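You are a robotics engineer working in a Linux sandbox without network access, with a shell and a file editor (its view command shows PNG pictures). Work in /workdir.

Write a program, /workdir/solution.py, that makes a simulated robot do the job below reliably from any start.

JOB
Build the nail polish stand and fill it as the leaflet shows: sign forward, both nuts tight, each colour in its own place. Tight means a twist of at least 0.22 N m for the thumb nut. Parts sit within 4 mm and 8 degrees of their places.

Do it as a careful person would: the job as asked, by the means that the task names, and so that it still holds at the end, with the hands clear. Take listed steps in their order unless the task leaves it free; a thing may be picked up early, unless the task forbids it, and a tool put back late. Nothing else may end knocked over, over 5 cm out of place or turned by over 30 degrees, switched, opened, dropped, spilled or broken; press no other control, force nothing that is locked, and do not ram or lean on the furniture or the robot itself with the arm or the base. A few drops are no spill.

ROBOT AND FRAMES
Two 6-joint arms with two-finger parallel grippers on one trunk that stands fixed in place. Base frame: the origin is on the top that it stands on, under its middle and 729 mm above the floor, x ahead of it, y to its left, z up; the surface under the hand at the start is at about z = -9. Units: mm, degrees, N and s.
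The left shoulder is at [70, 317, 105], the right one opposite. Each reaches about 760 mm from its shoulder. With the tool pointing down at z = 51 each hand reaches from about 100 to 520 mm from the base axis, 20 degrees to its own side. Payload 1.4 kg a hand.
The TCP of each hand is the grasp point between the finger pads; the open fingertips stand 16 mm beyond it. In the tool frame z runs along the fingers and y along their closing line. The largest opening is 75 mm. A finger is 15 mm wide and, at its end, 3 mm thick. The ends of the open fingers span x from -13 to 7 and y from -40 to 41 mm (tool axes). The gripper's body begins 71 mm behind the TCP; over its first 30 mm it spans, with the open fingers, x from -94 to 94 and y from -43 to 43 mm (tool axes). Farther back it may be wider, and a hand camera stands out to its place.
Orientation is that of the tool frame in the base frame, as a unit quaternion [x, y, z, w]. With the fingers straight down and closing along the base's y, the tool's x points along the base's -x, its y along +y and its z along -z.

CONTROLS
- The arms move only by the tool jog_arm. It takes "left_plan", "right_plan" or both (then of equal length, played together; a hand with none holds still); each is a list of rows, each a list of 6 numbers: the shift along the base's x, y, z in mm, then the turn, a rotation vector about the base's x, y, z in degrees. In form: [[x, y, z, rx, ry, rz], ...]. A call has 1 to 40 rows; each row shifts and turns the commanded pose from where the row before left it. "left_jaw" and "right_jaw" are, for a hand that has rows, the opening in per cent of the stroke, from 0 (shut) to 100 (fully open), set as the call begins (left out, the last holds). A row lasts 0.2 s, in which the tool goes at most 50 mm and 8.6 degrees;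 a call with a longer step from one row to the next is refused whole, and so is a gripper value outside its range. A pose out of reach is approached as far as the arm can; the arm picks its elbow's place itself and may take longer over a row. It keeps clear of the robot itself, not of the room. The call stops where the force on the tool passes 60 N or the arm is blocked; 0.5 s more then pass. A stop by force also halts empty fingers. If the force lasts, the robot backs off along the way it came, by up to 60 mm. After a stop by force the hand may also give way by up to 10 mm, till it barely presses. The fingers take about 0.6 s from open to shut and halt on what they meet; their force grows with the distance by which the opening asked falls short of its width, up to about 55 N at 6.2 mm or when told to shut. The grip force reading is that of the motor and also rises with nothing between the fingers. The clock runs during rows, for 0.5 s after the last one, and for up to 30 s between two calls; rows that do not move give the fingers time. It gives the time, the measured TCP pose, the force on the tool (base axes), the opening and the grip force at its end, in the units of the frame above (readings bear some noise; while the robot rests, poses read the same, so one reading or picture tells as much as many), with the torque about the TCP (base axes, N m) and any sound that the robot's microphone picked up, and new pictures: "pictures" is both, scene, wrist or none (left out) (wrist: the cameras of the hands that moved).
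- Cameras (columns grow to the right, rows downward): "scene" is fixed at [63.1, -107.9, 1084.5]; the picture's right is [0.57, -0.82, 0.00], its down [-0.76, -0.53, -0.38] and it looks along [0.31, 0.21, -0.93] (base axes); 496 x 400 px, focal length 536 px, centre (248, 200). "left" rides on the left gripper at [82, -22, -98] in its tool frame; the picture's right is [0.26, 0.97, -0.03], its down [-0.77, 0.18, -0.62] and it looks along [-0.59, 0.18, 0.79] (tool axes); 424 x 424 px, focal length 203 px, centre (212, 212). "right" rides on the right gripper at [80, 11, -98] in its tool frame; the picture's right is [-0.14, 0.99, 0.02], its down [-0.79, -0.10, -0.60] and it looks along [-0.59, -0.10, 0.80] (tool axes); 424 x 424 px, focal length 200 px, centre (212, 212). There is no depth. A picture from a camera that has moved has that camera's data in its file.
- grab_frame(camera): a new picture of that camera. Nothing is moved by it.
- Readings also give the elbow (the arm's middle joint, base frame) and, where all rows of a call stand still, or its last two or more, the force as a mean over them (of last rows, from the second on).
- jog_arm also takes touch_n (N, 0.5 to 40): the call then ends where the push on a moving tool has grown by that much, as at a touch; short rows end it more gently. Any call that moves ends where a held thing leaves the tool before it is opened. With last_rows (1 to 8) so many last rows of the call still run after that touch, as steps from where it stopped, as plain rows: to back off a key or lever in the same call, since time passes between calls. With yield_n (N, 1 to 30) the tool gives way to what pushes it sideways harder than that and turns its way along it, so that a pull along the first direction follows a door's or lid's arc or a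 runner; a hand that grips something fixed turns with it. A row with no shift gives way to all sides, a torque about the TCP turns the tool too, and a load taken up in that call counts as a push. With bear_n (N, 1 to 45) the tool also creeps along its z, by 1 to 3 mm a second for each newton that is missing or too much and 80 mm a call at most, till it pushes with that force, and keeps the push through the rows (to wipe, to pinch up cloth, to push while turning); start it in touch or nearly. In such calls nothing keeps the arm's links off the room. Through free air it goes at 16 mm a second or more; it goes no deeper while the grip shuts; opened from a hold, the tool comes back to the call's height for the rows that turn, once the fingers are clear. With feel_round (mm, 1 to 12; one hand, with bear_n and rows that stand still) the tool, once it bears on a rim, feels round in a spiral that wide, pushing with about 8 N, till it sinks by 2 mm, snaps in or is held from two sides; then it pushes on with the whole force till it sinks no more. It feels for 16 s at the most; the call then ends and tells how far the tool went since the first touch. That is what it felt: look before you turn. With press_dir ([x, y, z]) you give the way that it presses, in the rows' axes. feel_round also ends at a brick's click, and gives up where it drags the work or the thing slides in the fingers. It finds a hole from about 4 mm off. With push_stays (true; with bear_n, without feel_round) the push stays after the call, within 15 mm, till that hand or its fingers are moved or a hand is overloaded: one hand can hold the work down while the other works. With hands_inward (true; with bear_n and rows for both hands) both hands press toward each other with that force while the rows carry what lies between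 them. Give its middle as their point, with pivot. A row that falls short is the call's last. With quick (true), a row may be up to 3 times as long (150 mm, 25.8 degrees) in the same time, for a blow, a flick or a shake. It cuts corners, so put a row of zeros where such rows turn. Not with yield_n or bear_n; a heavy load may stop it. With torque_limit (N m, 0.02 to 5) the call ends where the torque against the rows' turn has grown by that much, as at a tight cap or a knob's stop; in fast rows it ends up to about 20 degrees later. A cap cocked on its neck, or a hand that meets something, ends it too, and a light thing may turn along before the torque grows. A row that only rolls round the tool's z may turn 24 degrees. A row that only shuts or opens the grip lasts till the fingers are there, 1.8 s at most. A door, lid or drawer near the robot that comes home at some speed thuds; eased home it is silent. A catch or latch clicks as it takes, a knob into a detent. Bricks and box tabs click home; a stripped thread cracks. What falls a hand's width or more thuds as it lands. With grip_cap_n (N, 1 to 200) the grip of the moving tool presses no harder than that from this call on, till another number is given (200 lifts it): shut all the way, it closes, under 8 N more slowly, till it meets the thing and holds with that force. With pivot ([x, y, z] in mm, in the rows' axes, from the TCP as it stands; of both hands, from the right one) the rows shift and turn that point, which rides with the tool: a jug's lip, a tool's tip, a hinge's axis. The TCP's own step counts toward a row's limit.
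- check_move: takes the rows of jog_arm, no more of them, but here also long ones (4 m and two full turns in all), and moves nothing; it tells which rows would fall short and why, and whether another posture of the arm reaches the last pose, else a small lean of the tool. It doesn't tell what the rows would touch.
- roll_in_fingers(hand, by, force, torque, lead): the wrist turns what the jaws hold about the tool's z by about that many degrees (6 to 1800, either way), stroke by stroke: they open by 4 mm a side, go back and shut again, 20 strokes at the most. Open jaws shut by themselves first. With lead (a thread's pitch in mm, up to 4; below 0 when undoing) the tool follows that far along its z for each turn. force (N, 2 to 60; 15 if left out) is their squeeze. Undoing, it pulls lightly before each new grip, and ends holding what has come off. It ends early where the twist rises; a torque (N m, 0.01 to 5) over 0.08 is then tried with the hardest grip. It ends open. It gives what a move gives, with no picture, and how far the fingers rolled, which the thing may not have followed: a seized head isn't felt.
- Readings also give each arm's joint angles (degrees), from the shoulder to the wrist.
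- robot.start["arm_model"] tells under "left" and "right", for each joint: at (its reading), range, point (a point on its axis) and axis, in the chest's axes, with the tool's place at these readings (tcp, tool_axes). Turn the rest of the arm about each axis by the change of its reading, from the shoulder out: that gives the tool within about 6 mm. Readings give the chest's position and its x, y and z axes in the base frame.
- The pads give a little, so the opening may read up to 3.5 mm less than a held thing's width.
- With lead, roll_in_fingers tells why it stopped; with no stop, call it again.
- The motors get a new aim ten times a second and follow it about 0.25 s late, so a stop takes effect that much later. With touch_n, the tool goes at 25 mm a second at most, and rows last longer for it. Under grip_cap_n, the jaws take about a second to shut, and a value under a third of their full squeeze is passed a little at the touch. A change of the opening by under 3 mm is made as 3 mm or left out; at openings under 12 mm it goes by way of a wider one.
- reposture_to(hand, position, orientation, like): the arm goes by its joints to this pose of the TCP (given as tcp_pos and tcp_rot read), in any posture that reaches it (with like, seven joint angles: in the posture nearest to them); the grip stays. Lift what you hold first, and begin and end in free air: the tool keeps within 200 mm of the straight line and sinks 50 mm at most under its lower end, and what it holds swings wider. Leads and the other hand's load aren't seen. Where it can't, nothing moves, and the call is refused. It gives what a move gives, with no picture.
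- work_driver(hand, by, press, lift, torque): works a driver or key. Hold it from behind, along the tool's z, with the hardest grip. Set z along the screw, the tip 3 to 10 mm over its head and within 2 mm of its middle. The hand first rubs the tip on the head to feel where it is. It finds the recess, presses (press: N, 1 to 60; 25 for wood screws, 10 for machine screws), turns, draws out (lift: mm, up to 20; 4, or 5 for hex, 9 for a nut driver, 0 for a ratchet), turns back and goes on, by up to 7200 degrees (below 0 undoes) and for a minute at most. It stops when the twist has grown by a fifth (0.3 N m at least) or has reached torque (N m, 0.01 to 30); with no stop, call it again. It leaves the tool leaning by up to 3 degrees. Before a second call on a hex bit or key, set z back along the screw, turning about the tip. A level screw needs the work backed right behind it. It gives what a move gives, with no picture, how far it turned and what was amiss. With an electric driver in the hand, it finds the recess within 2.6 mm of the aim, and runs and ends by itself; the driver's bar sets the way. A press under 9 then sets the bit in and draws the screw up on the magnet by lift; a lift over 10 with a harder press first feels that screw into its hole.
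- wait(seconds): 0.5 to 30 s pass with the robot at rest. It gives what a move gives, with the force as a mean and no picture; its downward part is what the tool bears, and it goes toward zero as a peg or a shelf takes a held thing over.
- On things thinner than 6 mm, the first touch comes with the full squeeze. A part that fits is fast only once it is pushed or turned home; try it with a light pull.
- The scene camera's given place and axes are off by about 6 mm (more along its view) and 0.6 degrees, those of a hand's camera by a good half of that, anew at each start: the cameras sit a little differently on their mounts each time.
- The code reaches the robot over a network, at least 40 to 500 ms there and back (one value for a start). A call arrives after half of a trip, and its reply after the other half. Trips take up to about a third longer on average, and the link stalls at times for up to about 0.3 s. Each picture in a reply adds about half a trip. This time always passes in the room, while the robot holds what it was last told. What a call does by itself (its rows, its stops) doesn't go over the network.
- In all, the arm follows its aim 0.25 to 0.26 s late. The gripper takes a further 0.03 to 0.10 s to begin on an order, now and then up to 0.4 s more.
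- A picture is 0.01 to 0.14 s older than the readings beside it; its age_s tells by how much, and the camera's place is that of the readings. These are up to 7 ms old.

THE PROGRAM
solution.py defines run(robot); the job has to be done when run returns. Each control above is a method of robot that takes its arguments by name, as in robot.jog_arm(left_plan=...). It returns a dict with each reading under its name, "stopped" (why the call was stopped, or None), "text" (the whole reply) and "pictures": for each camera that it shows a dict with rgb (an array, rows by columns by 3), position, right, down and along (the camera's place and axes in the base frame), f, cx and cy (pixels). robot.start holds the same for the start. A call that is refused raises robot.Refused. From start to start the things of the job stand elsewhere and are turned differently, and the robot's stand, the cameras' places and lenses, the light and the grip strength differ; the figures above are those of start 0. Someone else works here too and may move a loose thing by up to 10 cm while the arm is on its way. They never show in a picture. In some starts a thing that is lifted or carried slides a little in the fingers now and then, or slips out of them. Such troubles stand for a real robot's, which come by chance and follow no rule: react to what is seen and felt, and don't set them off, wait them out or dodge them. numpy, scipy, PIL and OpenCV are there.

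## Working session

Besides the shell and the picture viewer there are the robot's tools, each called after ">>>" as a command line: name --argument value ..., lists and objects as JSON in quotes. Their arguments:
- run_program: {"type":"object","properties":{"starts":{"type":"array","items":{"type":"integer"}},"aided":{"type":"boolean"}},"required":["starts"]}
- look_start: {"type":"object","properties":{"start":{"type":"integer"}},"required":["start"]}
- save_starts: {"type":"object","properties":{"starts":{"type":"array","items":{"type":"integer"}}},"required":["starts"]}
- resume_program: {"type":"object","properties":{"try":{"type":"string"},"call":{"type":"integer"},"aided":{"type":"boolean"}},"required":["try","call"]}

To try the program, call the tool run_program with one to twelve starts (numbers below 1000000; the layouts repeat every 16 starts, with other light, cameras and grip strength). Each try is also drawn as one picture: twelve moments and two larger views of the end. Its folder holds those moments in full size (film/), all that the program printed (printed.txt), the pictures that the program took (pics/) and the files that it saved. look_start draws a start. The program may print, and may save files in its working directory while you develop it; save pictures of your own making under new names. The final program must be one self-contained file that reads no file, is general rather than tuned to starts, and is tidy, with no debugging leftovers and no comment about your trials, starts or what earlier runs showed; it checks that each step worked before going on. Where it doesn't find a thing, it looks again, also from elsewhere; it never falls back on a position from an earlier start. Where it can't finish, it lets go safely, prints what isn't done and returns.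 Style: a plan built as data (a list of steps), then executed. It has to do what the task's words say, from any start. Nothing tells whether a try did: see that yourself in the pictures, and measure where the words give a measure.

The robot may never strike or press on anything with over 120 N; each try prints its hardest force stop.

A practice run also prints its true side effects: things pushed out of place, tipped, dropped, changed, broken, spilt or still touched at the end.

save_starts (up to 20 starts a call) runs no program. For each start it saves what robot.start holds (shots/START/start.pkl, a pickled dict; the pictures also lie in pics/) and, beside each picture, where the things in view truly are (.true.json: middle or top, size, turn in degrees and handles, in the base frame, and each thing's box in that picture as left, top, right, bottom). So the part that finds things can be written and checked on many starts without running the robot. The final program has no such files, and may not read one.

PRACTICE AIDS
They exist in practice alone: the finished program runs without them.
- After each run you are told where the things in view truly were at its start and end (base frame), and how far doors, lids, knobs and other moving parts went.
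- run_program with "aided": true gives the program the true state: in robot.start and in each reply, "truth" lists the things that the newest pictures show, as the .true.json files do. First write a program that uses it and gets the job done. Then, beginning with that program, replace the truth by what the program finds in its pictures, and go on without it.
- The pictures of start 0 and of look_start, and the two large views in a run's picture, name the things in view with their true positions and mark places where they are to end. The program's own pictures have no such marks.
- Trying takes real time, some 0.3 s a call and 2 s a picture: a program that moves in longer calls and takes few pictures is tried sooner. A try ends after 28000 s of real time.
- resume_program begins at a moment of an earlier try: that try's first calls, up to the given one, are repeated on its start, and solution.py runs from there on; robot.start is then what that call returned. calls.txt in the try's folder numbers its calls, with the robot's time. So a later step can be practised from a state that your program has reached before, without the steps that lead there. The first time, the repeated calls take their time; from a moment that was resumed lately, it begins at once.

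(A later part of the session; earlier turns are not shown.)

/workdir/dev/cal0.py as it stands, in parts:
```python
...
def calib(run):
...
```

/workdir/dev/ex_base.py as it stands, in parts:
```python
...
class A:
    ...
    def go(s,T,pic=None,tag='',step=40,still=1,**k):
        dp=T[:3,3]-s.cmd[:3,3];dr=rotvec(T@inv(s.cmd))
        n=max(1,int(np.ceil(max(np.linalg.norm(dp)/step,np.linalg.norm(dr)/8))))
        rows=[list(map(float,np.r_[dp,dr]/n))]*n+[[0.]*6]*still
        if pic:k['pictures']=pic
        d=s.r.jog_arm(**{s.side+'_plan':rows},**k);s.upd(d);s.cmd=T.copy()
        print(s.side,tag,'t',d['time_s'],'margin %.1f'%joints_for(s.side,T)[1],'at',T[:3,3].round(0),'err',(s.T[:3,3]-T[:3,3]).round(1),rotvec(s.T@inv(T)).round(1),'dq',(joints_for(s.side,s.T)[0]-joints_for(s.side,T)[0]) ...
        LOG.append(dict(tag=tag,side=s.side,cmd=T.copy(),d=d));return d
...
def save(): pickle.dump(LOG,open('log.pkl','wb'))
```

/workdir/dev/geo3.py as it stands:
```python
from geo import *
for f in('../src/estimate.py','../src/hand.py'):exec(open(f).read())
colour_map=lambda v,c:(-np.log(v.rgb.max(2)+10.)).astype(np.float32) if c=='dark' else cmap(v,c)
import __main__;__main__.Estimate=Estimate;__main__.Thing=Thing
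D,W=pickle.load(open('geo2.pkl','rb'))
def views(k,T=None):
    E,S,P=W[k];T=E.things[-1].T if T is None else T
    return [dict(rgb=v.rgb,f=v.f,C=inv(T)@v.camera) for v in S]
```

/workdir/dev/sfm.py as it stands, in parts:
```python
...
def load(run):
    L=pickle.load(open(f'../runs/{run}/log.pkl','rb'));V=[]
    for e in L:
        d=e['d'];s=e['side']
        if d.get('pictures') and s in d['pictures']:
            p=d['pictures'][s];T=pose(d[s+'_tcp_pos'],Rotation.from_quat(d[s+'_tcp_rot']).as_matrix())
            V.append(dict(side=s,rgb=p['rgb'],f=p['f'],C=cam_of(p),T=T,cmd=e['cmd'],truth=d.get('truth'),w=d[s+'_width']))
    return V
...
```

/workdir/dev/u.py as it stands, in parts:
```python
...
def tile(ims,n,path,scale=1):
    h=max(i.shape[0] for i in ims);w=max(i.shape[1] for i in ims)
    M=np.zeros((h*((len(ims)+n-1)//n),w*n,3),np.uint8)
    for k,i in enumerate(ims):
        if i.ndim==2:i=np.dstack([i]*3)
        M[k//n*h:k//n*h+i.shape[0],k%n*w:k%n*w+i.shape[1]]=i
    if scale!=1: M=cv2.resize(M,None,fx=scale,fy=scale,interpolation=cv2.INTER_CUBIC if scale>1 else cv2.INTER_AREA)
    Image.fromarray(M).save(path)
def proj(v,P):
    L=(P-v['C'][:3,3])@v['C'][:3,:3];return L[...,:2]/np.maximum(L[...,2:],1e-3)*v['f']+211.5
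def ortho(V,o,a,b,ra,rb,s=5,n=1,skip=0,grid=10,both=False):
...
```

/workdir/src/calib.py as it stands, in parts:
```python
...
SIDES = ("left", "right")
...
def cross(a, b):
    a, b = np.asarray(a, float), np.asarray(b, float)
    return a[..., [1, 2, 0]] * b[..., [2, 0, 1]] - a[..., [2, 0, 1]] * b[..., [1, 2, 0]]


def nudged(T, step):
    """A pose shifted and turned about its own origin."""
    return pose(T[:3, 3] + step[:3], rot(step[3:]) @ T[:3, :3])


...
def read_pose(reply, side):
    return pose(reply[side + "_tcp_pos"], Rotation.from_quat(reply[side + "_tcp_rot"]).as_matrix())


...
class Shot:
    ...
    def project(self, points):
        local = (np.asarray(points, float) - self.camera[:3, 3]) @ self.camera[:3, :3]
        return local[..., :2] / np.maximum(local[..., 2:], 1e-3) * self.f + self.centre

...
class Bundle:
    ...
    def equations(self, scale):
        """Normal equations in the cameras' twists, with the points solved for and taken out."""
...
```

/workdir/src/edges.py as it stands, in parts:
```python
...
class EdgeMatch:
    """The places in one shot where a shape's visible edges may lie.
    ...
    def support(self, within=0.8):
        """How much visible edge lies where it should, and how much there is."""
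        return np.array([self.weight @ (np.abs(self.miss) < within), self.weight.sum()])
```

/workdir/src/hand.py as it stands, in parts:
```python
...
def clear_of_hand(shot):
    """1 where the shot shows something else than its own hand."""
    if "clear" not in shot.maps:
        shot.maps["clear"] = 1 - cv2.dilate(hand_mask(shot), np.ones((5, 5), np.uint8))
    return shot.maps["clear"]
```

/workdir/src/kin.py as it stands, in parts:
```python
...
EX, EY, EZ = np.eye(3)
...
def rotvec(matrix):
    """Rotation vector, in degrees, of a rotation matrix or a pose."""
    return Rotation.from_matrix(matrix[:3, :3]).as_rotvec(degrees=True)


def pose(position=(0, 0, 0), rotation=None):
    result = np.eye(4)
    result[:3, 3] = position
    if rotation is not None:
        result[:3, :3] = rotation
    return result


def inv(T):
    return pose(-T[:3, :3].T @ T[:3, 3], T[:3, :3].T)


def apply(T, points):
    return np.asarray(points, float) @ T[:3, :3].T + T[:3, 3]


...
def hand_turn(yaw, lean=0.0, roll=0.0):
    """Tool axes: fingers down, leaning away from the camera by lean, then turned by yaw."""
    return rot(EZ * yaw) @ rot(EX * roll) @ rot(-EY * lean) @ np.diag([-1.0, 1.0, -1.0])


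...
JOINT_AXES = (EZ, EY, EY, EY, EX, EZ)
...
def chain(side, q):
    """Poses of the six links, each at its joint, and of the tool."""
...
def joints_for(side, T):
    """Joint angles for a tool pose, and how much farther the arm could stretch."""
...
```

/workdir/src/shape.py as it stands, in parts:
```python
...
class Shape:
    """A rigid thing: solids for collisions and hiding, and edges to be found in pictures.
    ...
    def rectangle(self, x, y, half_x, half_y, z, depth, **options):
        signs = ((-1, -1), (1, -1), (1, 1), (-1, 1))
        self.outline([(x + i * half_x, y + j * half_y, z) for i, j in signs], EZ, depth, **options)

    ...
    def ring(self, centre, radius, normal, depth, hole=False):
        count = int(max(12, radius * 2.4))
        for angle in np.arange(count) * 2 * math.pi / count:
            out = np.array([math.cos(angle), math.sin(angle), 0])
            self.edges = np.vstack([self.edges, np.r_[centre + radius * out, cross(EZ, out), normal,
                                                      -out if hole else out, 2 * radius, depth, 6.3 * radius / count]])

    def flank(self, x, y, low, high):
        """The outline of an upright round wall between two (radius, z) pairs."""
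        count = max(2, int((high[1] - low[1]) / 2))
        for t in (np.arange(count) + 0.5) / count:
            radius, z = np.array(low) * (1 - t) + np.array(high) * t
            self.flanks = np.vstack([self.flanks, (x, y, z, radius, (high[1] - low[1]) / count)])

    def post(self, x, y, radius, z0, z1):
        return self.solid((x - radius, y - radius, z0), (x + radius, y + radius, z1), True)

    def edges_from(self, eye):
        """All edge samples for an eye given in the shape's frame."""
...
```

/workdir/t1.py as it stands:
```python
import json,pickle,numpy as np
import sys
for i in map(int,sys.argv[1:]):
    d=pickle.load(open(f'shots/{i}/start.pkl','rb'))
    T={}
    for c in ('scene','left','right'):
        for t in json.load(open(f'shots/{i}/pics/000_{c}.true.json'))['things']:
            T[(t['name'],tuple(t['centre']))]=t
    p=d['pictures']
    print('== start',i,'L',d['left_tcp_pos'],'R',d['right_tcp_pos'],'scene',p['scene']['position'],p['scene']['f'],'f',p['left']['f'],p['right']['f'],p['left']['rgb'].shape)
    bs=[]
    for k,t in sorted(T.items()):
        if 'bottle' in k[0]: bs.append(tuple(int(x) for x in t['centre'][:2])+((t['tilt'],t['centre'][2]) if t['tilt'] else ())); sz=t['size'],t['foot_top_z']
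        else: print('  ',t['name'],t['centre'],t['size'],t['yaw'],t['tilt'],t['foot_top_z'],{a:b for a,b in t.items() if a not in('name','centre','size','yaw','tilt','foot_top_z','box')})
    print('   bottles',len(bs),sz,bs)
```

View /workdir/start0/pics/000_scene.png

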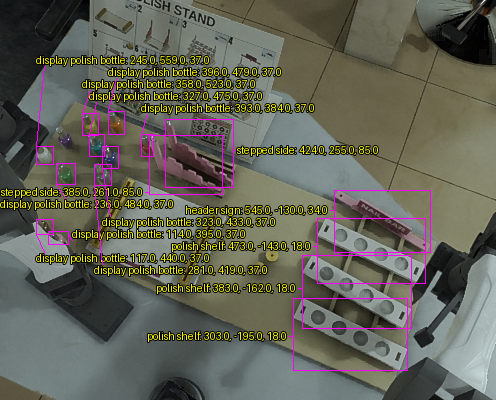

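```bash
cd /workdir && ls v pics; python3 t1.py 0 5; cat dev/ex2.py
```

```text
pics:

v:
a.png
b.png
m.png
== start 0 L [160.6, 542.6, 125.2] R [397.0, -294.6, 124.5] scene [  63.1 -107.9 1084.5] 536.3 f 203.0 200.1 (424, 424, 3)
   header sign [545.0, -130.0, 34.0] [222.0, 18.0, 42.0] -89.0 0 [13.0, 55.0] {}
   polish shelf [303.0, -195.0, 18.0] [222.0, 42.0, 11.0] 98.0 0 [13.0, 24.0] {}
   polish shelf [383.0, -162.0, 18.0] [222.0, 42.0, 11.0] 95.0 0 [13.0, 24.0] {}
   polish shelf [473.0, -143.0, 18.0] [222.0, 42.0, 11.0] -82.0 0 [13.0, 24.0] {}
   stepped side [385.0, 261.0, 85.0] [6.0, 150.0, 164.0] 12.0 0 [3.0, 167.0] {}
   stepped side [424.0, 255.0, 85.0] [6.0, 150.0, 164.0] 6.0 0 [3.0, 167.0] {}
   bottles 10 ([28.0, 28.0, 69.0], [3.0, 72.0]) [(114, 395), (117, 440), (236, 484), (245, 559), (281, 419), (323, 433), (327, 475), (358, 523), (393, 384), (396, 479)]
== start 5 L [395.6, 295.1, 111.6] R [395.9, -295.0, 118.3] scene [-466.2 -472.7  514.5] 419.7 f 243.2 232.4 (424, 424, 3)
   header sign [453.0, -346.0, 36.0] [222.0, 18.0, 42.0] 70.0 0 [15.0, 57.0] {}
   polish shelf [229.0, -306.0, 21.0] [222.0, 42.0, 11.0] 83.0 0 [15.0, 26.0] {}
   polish shelf [304.0, -344.0, 21.0] [222.0, 42.0, 11.0] 70.0 0 [15.0, 26.0] {}
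   polish shelf [375.0, -345.0, 21.0] [222.0, 42.0, 11.0] 72.0 0 [15.0, 26.0] {}
   stepped side [440.0, 62.0, 87.0] [6.0, 150.0, 164.0] -12.0 0 [5.0, 169.0] {}
   stepped side [520.0, 51.0, 87.0] [6.0, 150.0, 164.0] -12.0 0 [5.0, 169.0] {}
   bottles 10 ([28.0, 28.0, 69.0], [5.0, 74.0]) [(289, 321), (349, 300), (417, 324), (444, 282), (453, 396), (469, 182), (495, 380), (512, 208), (527, 295), (528, 168)]
def clear(T,truth):
    pts=[[x,y,z] for x in(-94,-40,0) for y in(-65,0,65) for z in(-65,-100)]+[[x,y,16] for x in(-13,7) for y in (-41,41)]+[[-45,y,-25] for y in(-55,55)]+[[0,y,-25] for y in(-55,55)]+[[95,y,z] for y in(-35,35) for z in(-85,-120)]+[[-44,0,-170],[-44,0,-240]]
    P=apply(T,pts);m=P[:,2].min()-32
    for t in truth:
        q=np.abs((P-t['centre'])@rot(EZ*t['yaw']))-np.array(t['size'])/2
        m=min(m,np.linalg.norm(np.maximum(q,0),axis=1).min()-15)
    s=truth[0];q=(P-s['centre'])@rot(EZ*s['yaw'])
    d=np.where((q[:,1]>-150)&(P[:,2]<380),100+P[:,2]*0.45-q[:,0],99)
    return min(m,d.min()-10)
def run(robot):
    np.set_printoptions(suppress=True,linewidth=200)
    L=A(robot,'left');R=A(robot,'right');tr=robot.start['truth']
    rng=np.random.default_rng(1)
    s=tr[0];S=pose(s['centre'],rot(EZ*s['yaw']))
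    base=apply(S,[-133,15,-70])
    def path(a,T):
        dp=T[:3,3]-a.cmd[:3,3];dr=rotvec(T@inv(a.cmd))
        return all(joints_for(a.side,X)[1]>4 and clear(X,tr)>0 for X in [pose(a.cmd[:3,3]+dp*t,rot(dr*t)@a.cmd[:3,:3]) for t in np.linspace(.1,1,15)])
    try:
        for a,n in((L,36),(R,30)):
            k=0
            while k<n:
                if a is L: tg=base+rng.uniform(-90,90,3)*[1,1,0] if k%3 else apply(S,[0,rng.uniform(-60,70),rng.uniform(-50,50)])
                elif k<18: tg=np.array(tr[2+k%4]['centre'])+[0,rng.uniform(-100,100),0]
                else: tg=base+[60,rng.uniform(-220,-50),0]
                T=a.view(tg,rng.uniform(-130,130),rng.uniform(-10,55),rng.uniform(130,300),rng.uniform(-25,25))
                if path(a,T): a.go(T,'wrist','v');k+=1
            if a is L:
                for _ in range(1000):
                    T=pose([200,450,200]+rng.uniform(-50,50,3),hand_turn(rng.uniform(-50,50),30))
                    if path(a,T):a.go(T);break
    finally: save()
```

```bash
cd /workdir/dev && cat > m1.py <<'E'
from geo3 import *
print({k:round(float(v),2) for k,v in D.items()})
out=[]
for k in range(3):
    E,S,P=W[k];T=E.things[-1].T
    out.append(dict(V=views(k),T=T,things=[(t.name,inv(T)@t.T) for t in E.things],P=apply(inv(T),P)))
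    for t in E.things:print(t.name,(inv(T)@t.T)[:3,3],rotvec(inv(T)@t.T))
pickle.dump(out,open('views.pkl','wb'))
ims=[ortho(o['V'],[0,0,-16],[0,-1,0],[1,0,0],(-420,520),(-160,300),s=1.5,n=15,grid=50) for o in out]
tile(ims,1,'../v/a.png')
E
OPENBLAS_NUM_THREADS=1 python3 m1.py
```

```text
{'bx0': -86.47, 'bx1': 89.0, 'by': 118.83, 'bt': 8.54, 'ry': 100.01, 'rh': 15.42, 'rw': 8.99, 'rl': 81.16, 'sw': 3.21, 'sl': 75.45, 'px': -76.95, 'pw': 1.26, 'pl': 50.04, 't': 3.0, 'x0': -75.0, 'x1': 75.0, 'xp': 59.2, 'zp': 144.0, 'z3': 73.99, 'z2': 48.97, 'z1': 23.89, 'e3': 13.17, 'e2': -30.91, 'c3': 35.11, 'c2': -8.92, 'c1': -52.98, 'tw': 8.08, 'th': 13.27, 'ch': 1.49, 'sr': 2.11, 'sx': 66.74, 'sz': 164.0, 'hw': 20.94, 'hl': 111.0, 'ht': 11.0, 'pr': 14.56, 'pp': 45.02, 'qy': 100.05, 'qw': 3.59, 'ql': 8.59, 'gw': 8.94, 'gl': 111.0, 'gt': 5.85, 'gr': 3.2, 'gy': 100.18, 'f0': -2.38, 'f1': 2.29, 'fl': 64.7, 'fh': 41.73, 'nr': 12.0, 'n0': 6.0, 'n1': 16.0, 'nh': 2.5, 'nc': 6.0, 'br': 14.0, 'b0': 3.0, 'b1': 32.0, 'cr0': 7.5, 'cr1': 6.5, 'bh': 69.0}
side [136.97 -12.03 -14.06] [-0.07 -0.09 90.06]
side [174.08 -25.53 -14.06] [-0.15 -0.1  83.95]
shelf [ -38.06 -440.94   -6.78] [ -0.31  -0.08 176.49]
shelf [  47.08 -425.4    -6.64] [ -0.26  -0.07 172.58]
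shelf [ 139.95 -425.4    -6.44] [ 0.01 -0.23 -3.91]
sign [ 213.27 -427.15   -6.08] [ -0.03  -0.28 -10.83]
base [0. 0. 0.] [0. 0. 0.]
side [118.74 -17.4  -14.11] [-0.13 -0.14 89.35]
side [199.26 -11.88 -13.98] [-0.14 -0.12 90.  ]
shelf [ -12.98 -420.86   -6.42] [   0.35   -0.01 -174.84]
shelf [  68.22 -442.72   -6.22] [ -0.47   0.03 171.55]
shelf [ 137.95 -429.86   -6.02] [ -0.48   0.08 173.31]
sign [ 214.33 -414.78   -5.6 ] [ -0.43   0.01 171.91]
base [0. 0. 0.] [0. 0. 0.]
side [137.06 -11.96 -14.08] [-0.04 -0.08 90.02]
side [176.23 -14.19 -14.  ] [-0.09 -0.15 85.5 ]
shelf [ -31.75 -448.07   -6.65] [ -0.19  -0.06 170.12]
shelf [  59.2  -437.31   -6.52] [   0.45    0.03 -179.32]
shelf [ 117.45 -453.84   -6.49] [ -0.31  -0.03 178.55]
sign [ 193.76 -419.6    -6.11] [ -0.3   -0.01 175.09]
base [0. 0. 0.] [0. 0. 0.]
```

View /workdir/v/a.png

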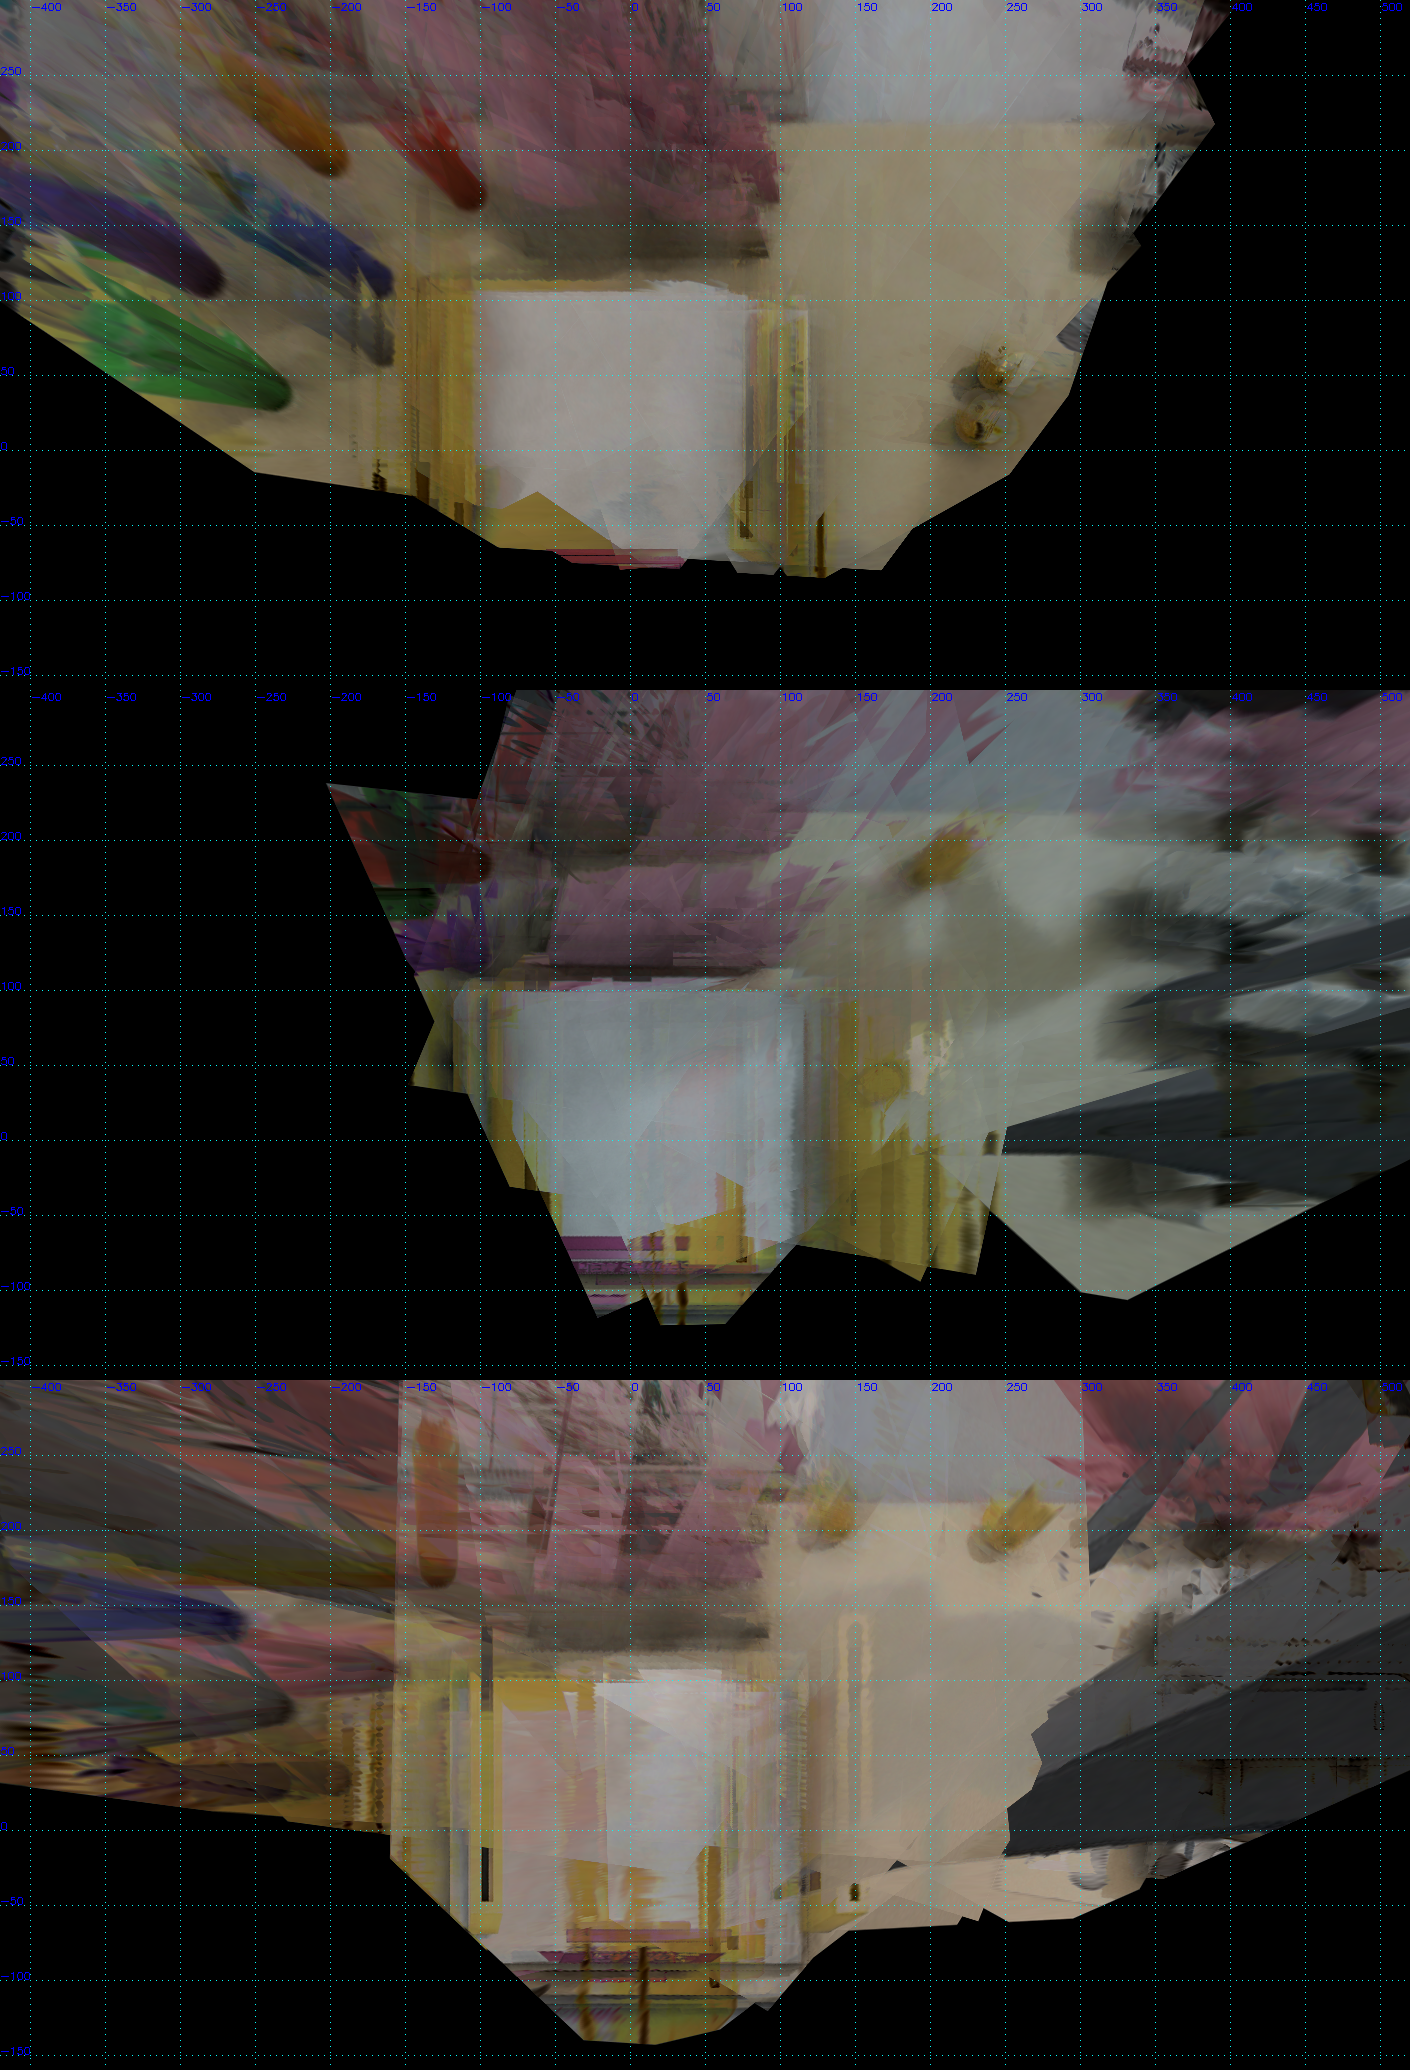

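```bash
cd /workdir/dev && cat >> u.py <<'E'
def crops(V,p,half,n=8,size=260,minv=230):
    p=np.array(p,float);c=[]
    for v in V:
        uv=proj(v,p);d=np.linalg.norm(v['C'][:3,3]-p)
        if (uv>15).all() and uv[0]<409 and uv[1]<minv:c.append((d/v['f'],v))
    c.sort(key=lambda a:a[0]);ims=[]
    for _,v in c[:n]:
        z=p-v['C'][:3,3];z/=np.linalg.norm(z);a=np.cross(z,[0,0,1]);a/=np.linalg.norm(a);b=np.cross(a,z)
        g=np.linspace(-half,half,size);A,B=np.meshgrid(g,-g);im=cv2.remap(v['rgb'],proj(v,p+A[...,None]*a+B[...,None]*b).astype(np.float32),None,cv2.INTER_CUBIC)
        for t in range(-int(half//5)*5,int(half),5):
            k=int((t+half)/2/half*(size-1));im[-6:,k]=(0,255,255);im[k,:6]=(0,255,255)
        cv2.putText(im,'el%d'%np.degrees(np.arcsin(-z[2])),(8,12),0,.4,(0,0,255));ims.append(im)
    return ims
E
cat > m2.py <<'E'
from u import *
O=pickle.load(open('views.pkl','rb'))
ims=crops(O[0]['V'],[14,-232,-8],25,5)+crops(O[1]['V'],[38,-168,-8],25,5)+crops(O[0]['V'],[70,170,18],45,5)+crops(O[2]['V'],[175,128,18],45,5)
tile(ims,5,'../v/a.png')
E
python3 m2.py
```

```text
(no output)
```

View /workdir/v/a.png

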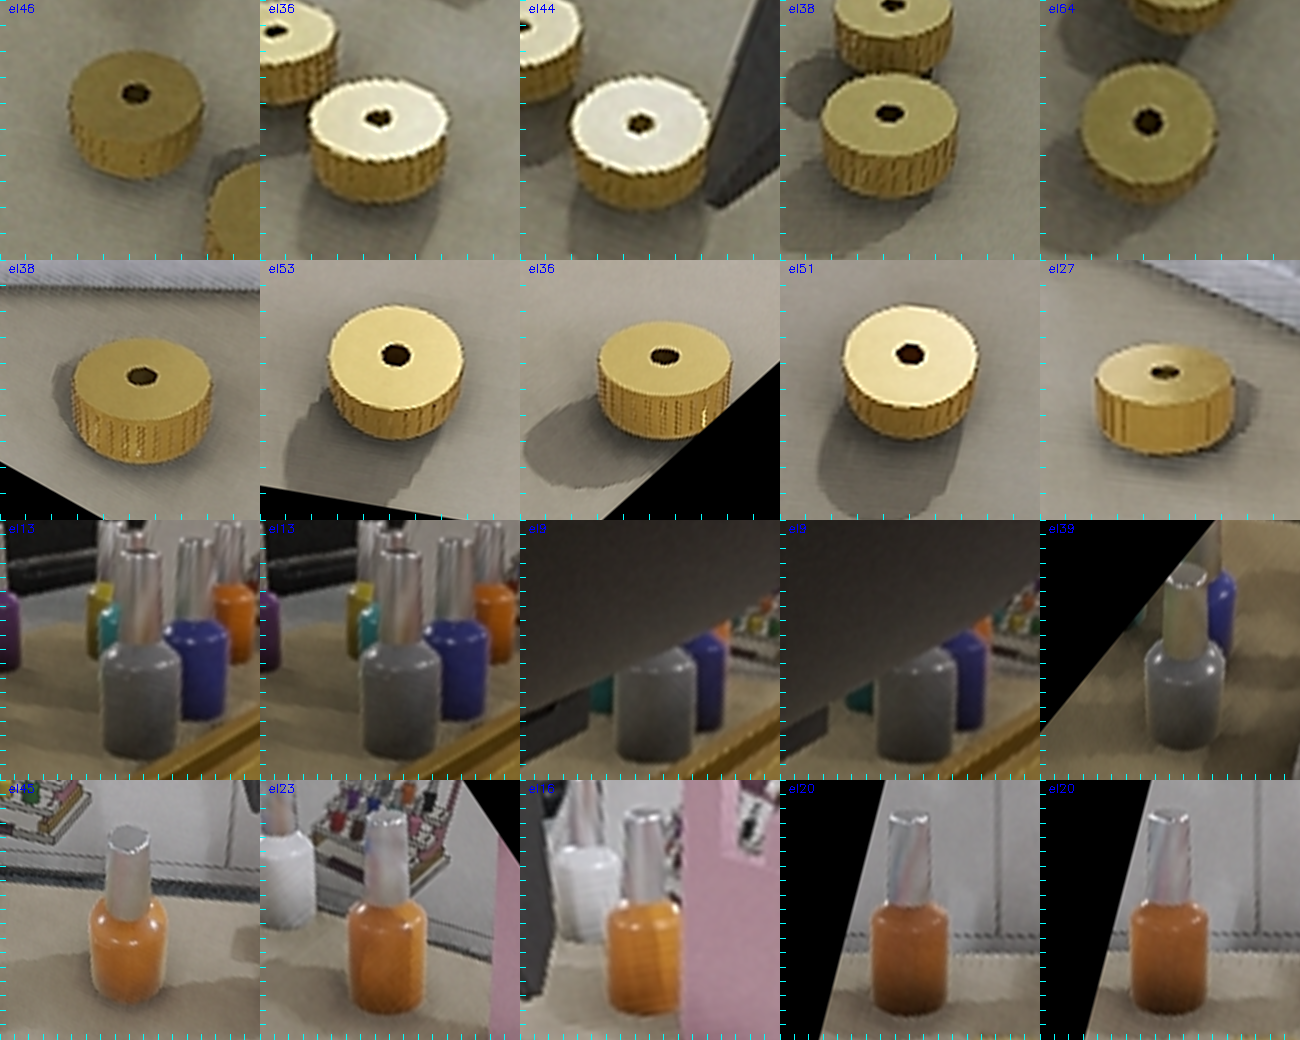

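```bash
cd /workdir/dev && cat > m3.py <<'E'
from geo3 import *
def nut(p):
    POS[:]=['n',0]
    r,z0,z1,h=p;n=Shape('gold');n.post(0,0,r,z0,z1);n.ring((0,0,z1),r,EZ,10);n.ring((0,0,z0),r,-EZ,10);n.ring((0,0,z1),h,EZ,10,True);n.flank(0,0,(r,z0+1),(r,z1-1));return n
def bottle(p):
    POS[:]=['b',0]
    r,c0,c1,h,rb,zb,zc=p;b=Shape('gold');b.post(0,0,r,0,32);b.post(0,0,c1,32,h);b.flank(0,0,(r,5),(r,29));b.flank(0,0,(c0,40),(c1,67));b.ring((0,0,h),c1,EZ,30);b.ring((0,0,zb),rb,-EZ,30);b.ring((0,0,zc),c0,-EZ,30);return b
def base(p):
    POS[:]=['a',0]
    x0,x1,y,bt,rh,px,pw=p;b=Shape('gold');b.box((x0,-y,-bt),(x1,y,0));b.rectangle(px,0,pw,50,0,0)
    for y in(-100,100):
        b.box((-81.2,y-9,0),(81.2,y+9,rh),face=6);b.rectangle(0,y,75.45,3.2,rh,14,face=6,hole=True)
    return b
def fit(mk,p,inst,dof=(0,1),sched=((8,3),(5,2),(3,1),(2,.6),(2,.5)),far=300):
    p=np.array(p,float);n=len(p);Ts=[W[k][0].things[-1].T@pose(x) for k,x in inst];nd=len(dof)
    for reach,sc in sched:
        sh=mk(p);dS=[mk(p+np.eye(n)[j]*1e-4) for j in range(n)];N=n+nd*len(inst);H=np.eye(N)*.05;g=np.zeros(N);sup=0
        if sc>2:H[:n,:n]*=1e5
        for i,((k,_),T) in enumerate(zip(inst,Ts)):
            E,S,P=W[k]
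            for v in S:
                if np.linalg.norm(v.camera[:3,3]-T[:3,3])>far:continue
                m=EdgeMatch(v,sh,T,[(t.shape,t.T) for t in E.things[:-1]],reach,None,clear_of_hand(v))
                if len(m.points)<4:continue
                m.equations(T,sc);sup=sup+m.support();eye=apply(inv(T),v.camera[:3,3]);J=np.zeros((len(m.miss),N))
                for j in range(n):J[:,j]=((v.project(apply(T,dS[j].edges_from(eye)[m.kept,:3]))-m.pixels)*m.normal).sum(1)/1e-4
                for a,j in enumerate(dof):J[:,n+nd*i+a]=((v.project(apply(nudged(T,np.eye(6)[j]*1e-4),m.points))-m.pixels)*m.normal).sum(1)/1e-4
                w=m.weight/(1+(m.miss/sc)**2)**2/sc**2;H+=J.T@(w[:,None]*J);g+=J.T@(w*m.miss)
        d=-np.linalg.solve(H,g)*1.2;p+=d[:n]
        for i in range(len(Ts)):s=np.zeros(6);s[list(dof)]=d[n+nd*i:n+nd*i+nd];Ts[i]=nudged(Ts[i],s)
    print(p,sup,[(inv(W[k][0].things[-1].T)@T)[:3,3] for (k,_),T in zip(inst,Ts)])
S2=((8,3),(8,3),(5,2),(4,1.5),(3,1),(3,1),(2,.6),(2,.5),(2,.5))
fit(nut,[12.8,3,13,2.7],[(0,(14,-232,-16))],sched=S2)
fit(nut,[12.8,3,13,2.7],[(1,(38,-168,-16))],sched=S2)
for i in((0,(70,170,-16)),(2,(175,128,-16))):fit(bottle,[13.8,8,6.5,69,13,1,37],[i],sched=S2)
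for k in range(3):fit(base,[-90,90,120,16,16,-82,4],[(k,(0,0,0))],dof=range(6),sched=S2[2:])
E
OPENBLAS_NUM_THREADS=1 python3 m3.py
cat > m4.py <<'E'
from u import *
O=pickle.load(open('views.pkl','rb'))
ims=[]
for k in(0,2):
    V=[v for v in O[k]['V']]
    for skip in(0,):
        ims.append(ortho(V,[248.2,0,0],[0,-1,0],[.5,0,.866],(-340,150),(-40,400),s=1.6,n=1,skip=skip,grid=50))
tile(ims,2,'../v/a.png')
E
python3 m4.py
```

```text
[12.58  3.79 13.65  2.49] [468.84 501.18] [array([  13.5 , -227.79,  -16.  ])]
[12.52  3.69 13.74  2.62] [557.92 598.38] [array([  40.48, -171.23,  -16.  ])]
[13.69  7.79  6.6  69.   13.    1.   37.75] [56.48 64.47] [array([ 73.  , 167.08, -16.  ])]
[12.89  8.36  6.   67.8  13.89  0.95 38.68] [57.7  62.98] [array([173.69, 128.48, -16.  ])]
[-90.25  88.96 119.75  13.19  15.49 -82.31   4.11] [7973.6  8858.72] [array([-0.03, -0.01, -0.07])]
[-89.98  89.28 119.54  13.82  15.59 -82.19   4.05] [10847.9  11572.35] [array([-0.14, -0.01, -0.15])]
[-90.16  89.19 119.98  12.91  15.59 -82.1    4.15] [6106.4  6534.74] [array([-0.17,  0.02, -0.16])]
```

View /workdir/v/a.png

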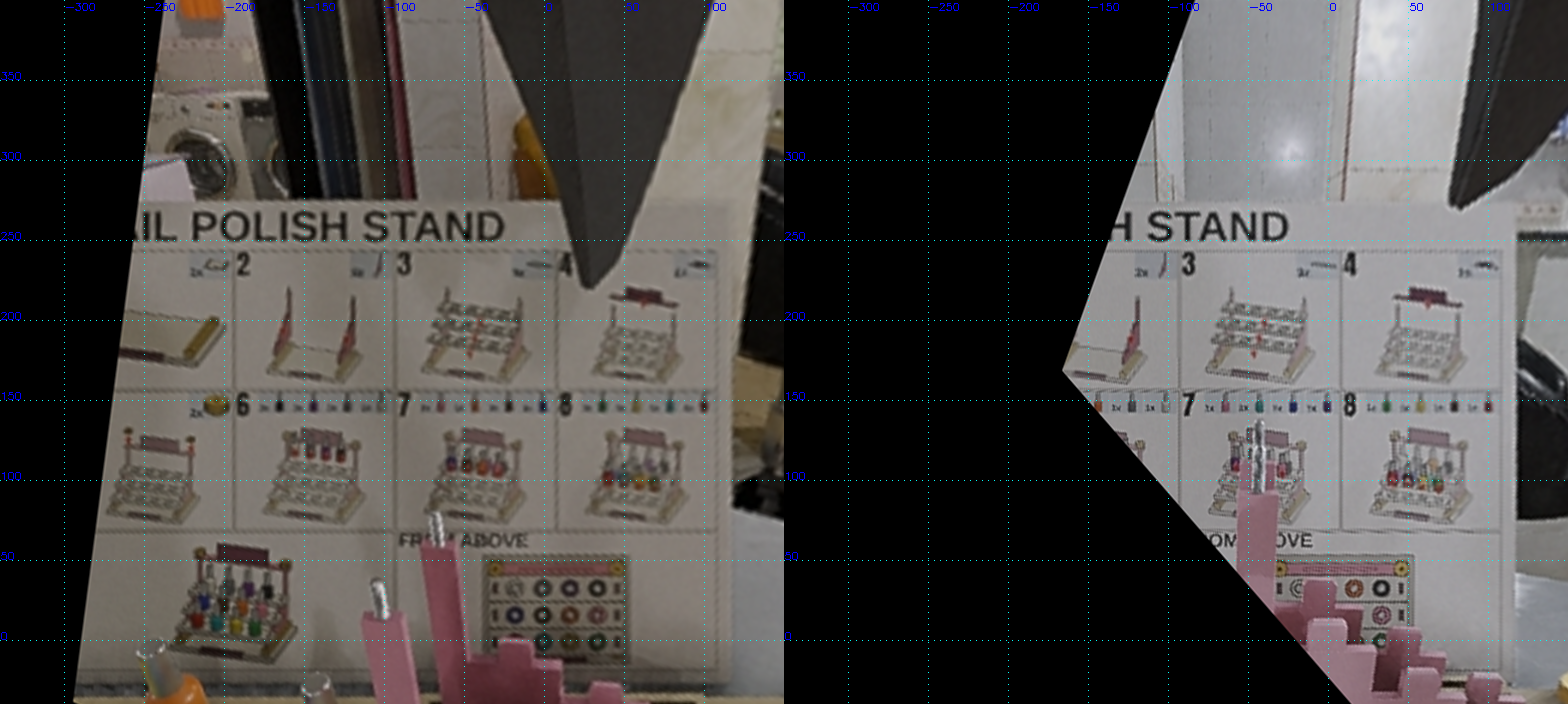

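```bash
cd /workdir/dev
cat > m5.py <<'E'
from u import *
exec(open('../src/kin.py').read()+open('../src/calib.py').read())
for run in('005_start0','005_start5','005_start2','004_start0'):
  L=pickle.load(open(f'../runs/{run}/log.pkl','rb'))
  for side in SIDES:
    X=[];Y=[];G=[]
    for e in L:
        if e['side']!=side or 'cmd' not in e:continue
        d=e['d'];T=read_pose(d,side);q=joints_for(side,T)[0];qc=joints_for(side,e['cmd'])[0]
        F=chain(side,q);ax=np.array([f[:3,:3]@a for f,a in zip(F,JOINT_AXES)]);p=np.array([f[:3,3] for f in F[:6]])
        tau=(cross(ax,(T[:3,3]-p)/1000)@d[side+'_force'])+ax@d[side+'_torque']
        if abs(qc-q).max()<3:X.append(qc-q);Y.append(tau)
    if len(X)<8:continue
    X=np.array(X);Y=np.array(Y)
    k=[np.polyfit(np.radians(X[:,j]),Y[:,j],1) for j in range(6)]
    print(run,side,len(X),'K',np.array(k)[:,0],'off',np.array(k)[:,1],'corr',np.array([np.corrcoef(X[:,j],Y[:,j])[0,1] for j in range(6)]))
    print('    lo',np.percentile(X,15,0),'hi',np.percentile(X,85,0))
print(L[5]['d']['text'])
E
python3 m5.py
```

```text
005_start0 right 30 K [-32.17  22.65 -55.15  32.66   5.09  -4.31] off [ 0.08  0.04  0.06  0.11  0.01 -0.03] corr [-0.44  0.69 -0.85  0.54  0.35 -0.43]
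    lo [-0.18 -0.66 -0.88 -0.41 -0.62 -0.93] hi [0.43 0.8  0.64 0.71 0.44 0.22]
005_start5 left 37 K [-19.8   18.66 -27.98   9.5    2.93  -3.74] off [ 0.06  0.09  0.38  0.17  0.02 -0.  ] corr [-0.5   0.57 -0.6   0.23  0.34 -0.46]
    lo [-0.16 -0.61 -0.43 -0.74 -0.64 -0.66] hi [0.55 0.71 1.37 0.4  0.75 0.49]
005_start5 right 30 K [ -8.73  21.44 -44.01  16.16   2.66  -2.77] off [ 0.13  0.1   0.36  0.23  0.04 -0.02] corr [-0.21  0.79 -0.75  0.32  0.26 -0.34]
    lo [-0.23 -0.64 -0.66 -0.49 -0.69 -0.85] hi [0.63 0.77 0.79 0.36 0.58 0.42]
005_start2 right 17 K [-28.61  11.08 -37.84  17.87   0.97  -3.89] off [-0.02  0.04  0.13  0.08 -0.   -0.  ] corr [-0.61  0.49 -0.73  0.36  0.08 -0.45]
    lo [-0.4  -0.28 -0.72 -0.5  -0.5  -0.77] hi [0.36 0.9  0.52 0.36 0.63 0.44]
004_start0 left 56 K [-18.89  13.47 -47.12   9.46   2.65  -3.72] off [-0.06 -0.03 -0.09  0.01 -0.01 -0.01] corr [-0.5   0.51 -0.88  0.22  0.12 -0.43]
    lo [-0.34 -0.4  -0.79 -0.27 -0.01 -0.44] hi [0.16 0.51 0.4  0.57 0.19 0.23]
004_start0 right 10 K [-20.26  25.63 -54.69  52.1    0.65  -7.2 ] off [-0.02  0.01 -0.2   0.   -0.    0.02] corr [-0.29  0.84 -0.95  0.9   0.05 -0.59]
    lo [-0.27 -0.46 -1.42 -0.32 -0.21 -0.27] hi [0.17 1.12 0.59 1.01 0.41 0.28]
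time_s: 11.0
left_tcp_pos: [439.8, 350.1, 278.1]
left_tcp_rot: [-0.087, 0.864, 0.048, 0.494]
left_force: [0.9, 0.5, 1.8]
left_torque: [0.02, -0.02, -0.05]
left_width: 75.0
left_finger_force: 0.0
left_joint angles: [-5.8, -13.6, 0.0, 99.7, 34.4, 94.8, 3.0]
left_elbow: [17.9, 296.0, 361.9]
right_tcp_pos: [397.1, -294.3, 124.5]
right_tcp_rot: [0.001, 1.0, 0.005, -0.008]
right_force: [0.8, 0.3, 1.0]
right_torque: [-0.01, 0.02, 0.0]
right_width: 75.0
right_finger_force: 0.0
right_joint angles: [0.6, 25.4, 0.0, 73.7, 81.8, 89.4, 0.7]
right_elbow: [193.0, -298.9, 343.8]
left joints allow a turn about the tool's z of: [120.0, -110.0]
chest position: [0.1, 0.1, 105.0]
chest axes: [[1.0, 0.0, 0.0], [0.0, 1.0, 0.0], [0.0, 0.0, 1.0]]
```

```bash
cd /workdir/dev && cat > ex4.py <<'E'
def run(robot):
    np.set_printoptions(suppress=True,linewidth=200)
    R=A(robot,'right')
    try:
        R.go(pose([300,-250,140],hand_turn(0,10)),right_jaw=0)
        for yaw,lean in((50,0),(50,35),(0,15)):
            M=hand_turn(yaw,lean)
            R.go(pose([270,-50,110],M));R.go(pose([270,-50,40],M))
            R.go(pose([270,-50,0],M),tag='touch',step=5,touch_n=6)
            z=R.T[2,3];R.cmd=R.T.copy()
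            R.go(R.cmd,tag='still',still=3)
            R.go(pose([270,-50,z+30],M),tag='up');R.go(pose([270,-50,z+60],M),tag='up');R.go(pose([270,-50,z+30],M),tag='down')
            for dx,dy,dz in((0,0,5),(0,0,0),(0,0,-5),(0,0,-10),(0,0,-20),(8,8,-20),(-8,-8,-20),(8,-8,-20),(-8,8,-20),(0,0,-10),(0,0,0),(0,0,30)):
                R.go(pose([270+dx,-50+dy,z+dz],M),tag='p',step=6,still=3)
            R.go(pose([270,-50,110],M))
    finally: save()
E
cat ../src/kin.py ex_base.py ex4.py > ../solution.py
```

```text
(no output)
```

>>> run_program --starts '[0]' --aided true

```text
start 0: the program ran to its end; ended at 116 s after 61 calls; force stops 0; side effects: none; picture: runs/007_start0/film.png
truly, at the start (base frame, mm): stepped side middle [385.0, 261.0, 85.0], turned 12.0 degrees; stepped side middle [424.0, 255.0, 85.0], turned 6.0 degrees; polish shelf middle [303.0, -195.0, 18.0], turned 98.0 degrees; polish shelf middle [383.0, -162.0, 18.0], turned 95.0 degrees; polish shelf middle [473.0, -143.0, 18.0], turned -82.0 degrees; header sign middle [545.0, -130.0, 34.0], turned -89.0 degrees; display polish bottle middle [393.0, 384.0, 37.0], turned 37.0 degrees; display polish bottle middle [327.0, 475.0, 37.0], turned 44.0 degrees; display polish bottle middle [358.0, 523.0, 37.0], turned 131.0 degrees; display polish bottle middle [236.0, 484.0, 37.0], turned 154.0 degrees; display polish bottle middle [323.0, 433.0, 37.0], turned -95.0 degrees; display polish bottle middle [117.0, 440.0, 37.0], turned 28.0 degrees; display polish bottle middle [396.0, 479.0, 37.0], turned -54.0 degrees; display polish bottle middle [114.0, 395.0, 37.0], turned -89.0 degrees; display polish bottle middle [245.0, 559.0, 37.0], turned 115.0 degrees;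 display polish bottle middle [281.0, 419.0, 37.0], turned 127.0 degrees
truly, at the end (base frame, mm): stepped side middle [385.0, 261.0, 85.0], turned 12.0 degrees; stepped side middle [424.0, 255.0, 85.0], turned 6.0 degrees; polish shelf middle [303.0, -195.0, 18.0], turned 98.0 degrees; polish shelf middle [383.0, -162.0, 18.0], turned 95.0 degrees; polish shelf middle [473.0, -143.0, 18.0], turned -82.0 degrees; header sign middle [545.0, -130.0, 34.0], turned -89.0 degrees; display polish bottle middle [393.0, 384.0, 37.0], turned 37.0 degrees; display polish bottle middle [328.0, 475.0, 37.0], turned 44.0 degrees; display polish bottle middle [358.0, 523.0, 37.0], turned 131.0 degrees; display polish bottle middle [236.0, 484.0, 37.0], turned 154.0 degrees; display polish bottle middle [323.0, 433.0, 37.0], turned -95.0 degrees; display polish bottle middle [117.0, 440.0, 37.0], turned 28.0 degrees; display polish bottle middle [396.0, 479.0, 37.0], turned -54.0 degrees; display polish bottle middle [114.0, 395.0, 37.0], turned -89.0 degrees; display polish bottle middle [245.0, 559.0, 37.0], turned 115.0 degrees; display polish bottle middle [281.0, 419.0, 37.0], turned 127.0 degrees
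[-0.01  0.02 -0.   -0.02  0.    0.01] F [-0.7, 0.1, 1.6] None
right up t 87.3 margin 159.6 at [270. -50.  52.] err [-2.4 -1.2 -8.1] [-0.5  1.   0.5] dq [-0.03  0.88  0.81 -0.74  0.5   0.47] F [-0.2, 0.7, -0.9] None
right up t 88.6 margin 142.3 at [270. -50.  82.] err [-1.8 -0.9 -6.6] [-0.4  0.9  0.5] dq [-0.07  0.61  0.77 -0.6   0.49  0.53] F [-0.8, -0.1, -1.0] None
right down t 89.9 margin 159.6 at [270. -50.  52.] err [0.  2.3 5.6] [ 0.8 -0.1  0.4] dq [ 0.03 -0.5  -0.67  0.49  0.5   0.34] F [0.1, 0.5, 0.5] None
right p t 92.4 margin 172.6 at [270. -50.  27.] err [-0.5  1.6  4.6] [ 0.7 -0.1  0.3] dq [ 0.05 -0.64 -0.29  0.35  0.41  0.2 ] F [0.2, 1.0, 0.9] None
right p t 94.2 margin 175.0 at [270. -50.  22.] err [-0.8  1.5  4.8] [ 0.5 -0.1  0.3] dq [ 0.12 -0.65 -0.33  0.5   0.33  0.13] F [0.3, -0.2, 1.8] None
right p t 95.9 margin 177.4 at [270. -50.  17.] err [-0.2  2.1  5. ] [ 0.5 -0.1  0.3] dq [ 0.1  -0.51 -0.55  0.59  0.33  0.15] F [-1.0, 0.5, 5.3] None
right p t 97.6 margin 179.7 at [270. -50.  12.] err [-0.2  2.1  9.8] [ 0.5 -0.1  0.3] dq [ 0.1  -0.94 -1.2   1.66  0.33  0.15] F [-0.1, 0.1, 6.6] None
right p t 99.5 margin 184.2 at [270. -50.   2.] err [-0.3  2.5 19.2] [ 0.9 -0.2  0.3] dq [ 0.09 -2.08 -2.09  3.35  0.47  0.18] F [-1.5, -0.2, 13.5] None
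right p t 101.4 margin 174.1 at [278. -42.   2.] err [-7.7 -5.4 19. ] [-0.2  0.6  0.6] dq [ 0.23 -3.07 -0.73  4.31  0.41  0.26] F [-3.2, -2.9, 11.7] None
right p t 103.8 margin 194.3 at [262. -58.   2.] err [ 6.9  9.8 19.4] [ 2.6 -1.6  0.6] dq [-0.08 -1.94 -2.22  1.06  0.57  0.56] F [-0.3, 0.7, 12.0] None
right p t 105.9 margin 185.4 at [278. -58.   2.] err [-7.5  9.1 19. ] [3.1 0.7 0.8] dq [ 0.65 -2.9  -0.92  2.04  2.62 -0.41] F [-4.8, -1.4, 10.8] None
right p t 108.2 margin 182.6 at [262. -42.   2.] err [ 5.3 -3.8 19.2] [ 0.7 -1.4  0.3] dq [-0.77 -2.93 -0.94  2.22 -0.52  1.22] F [-2.6, -3.0, 10.7] None
right p t 110.3 margin 179.7 at [270. -50.  12.] err [-0.5  1.9  9.5] [ 1.2 -0.7 -0.1] dq [ 0.19 -1.74 -0.07  0.5   0.13 -0.3 ] F [-1.8, -1.4, 3.7] None
right p t 112.2 margin 175.0 at [270. -50.  22.] err [-2.1  0.   0.8] [ 0.7 -0.3 -0.1] dq [ 0.16 -0.95  1.03 -0.74  0.18 -0.34] F [-2.4, -1.5, -0.2] None
right p t 114.7 margin 159.6 at [270. -50.  52.] err [-1.5 -1.6 -7.5] [-0.5  0.7 -0.3] dq [-0.1   0.8   0.76 -0.62  0.19 -0.24] F [-0.8, 0.3, -1.2] None
right  t 116.3 margin 124.7 at [270. -50. 110.] err [-0.8 -1.2 -7.1] [-0.6  0.7 -0.2] dq [-0.14  0.62  0.85 -0.55  0.21 -0.08] F [-0.1, -0.2, -2.1] None
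```

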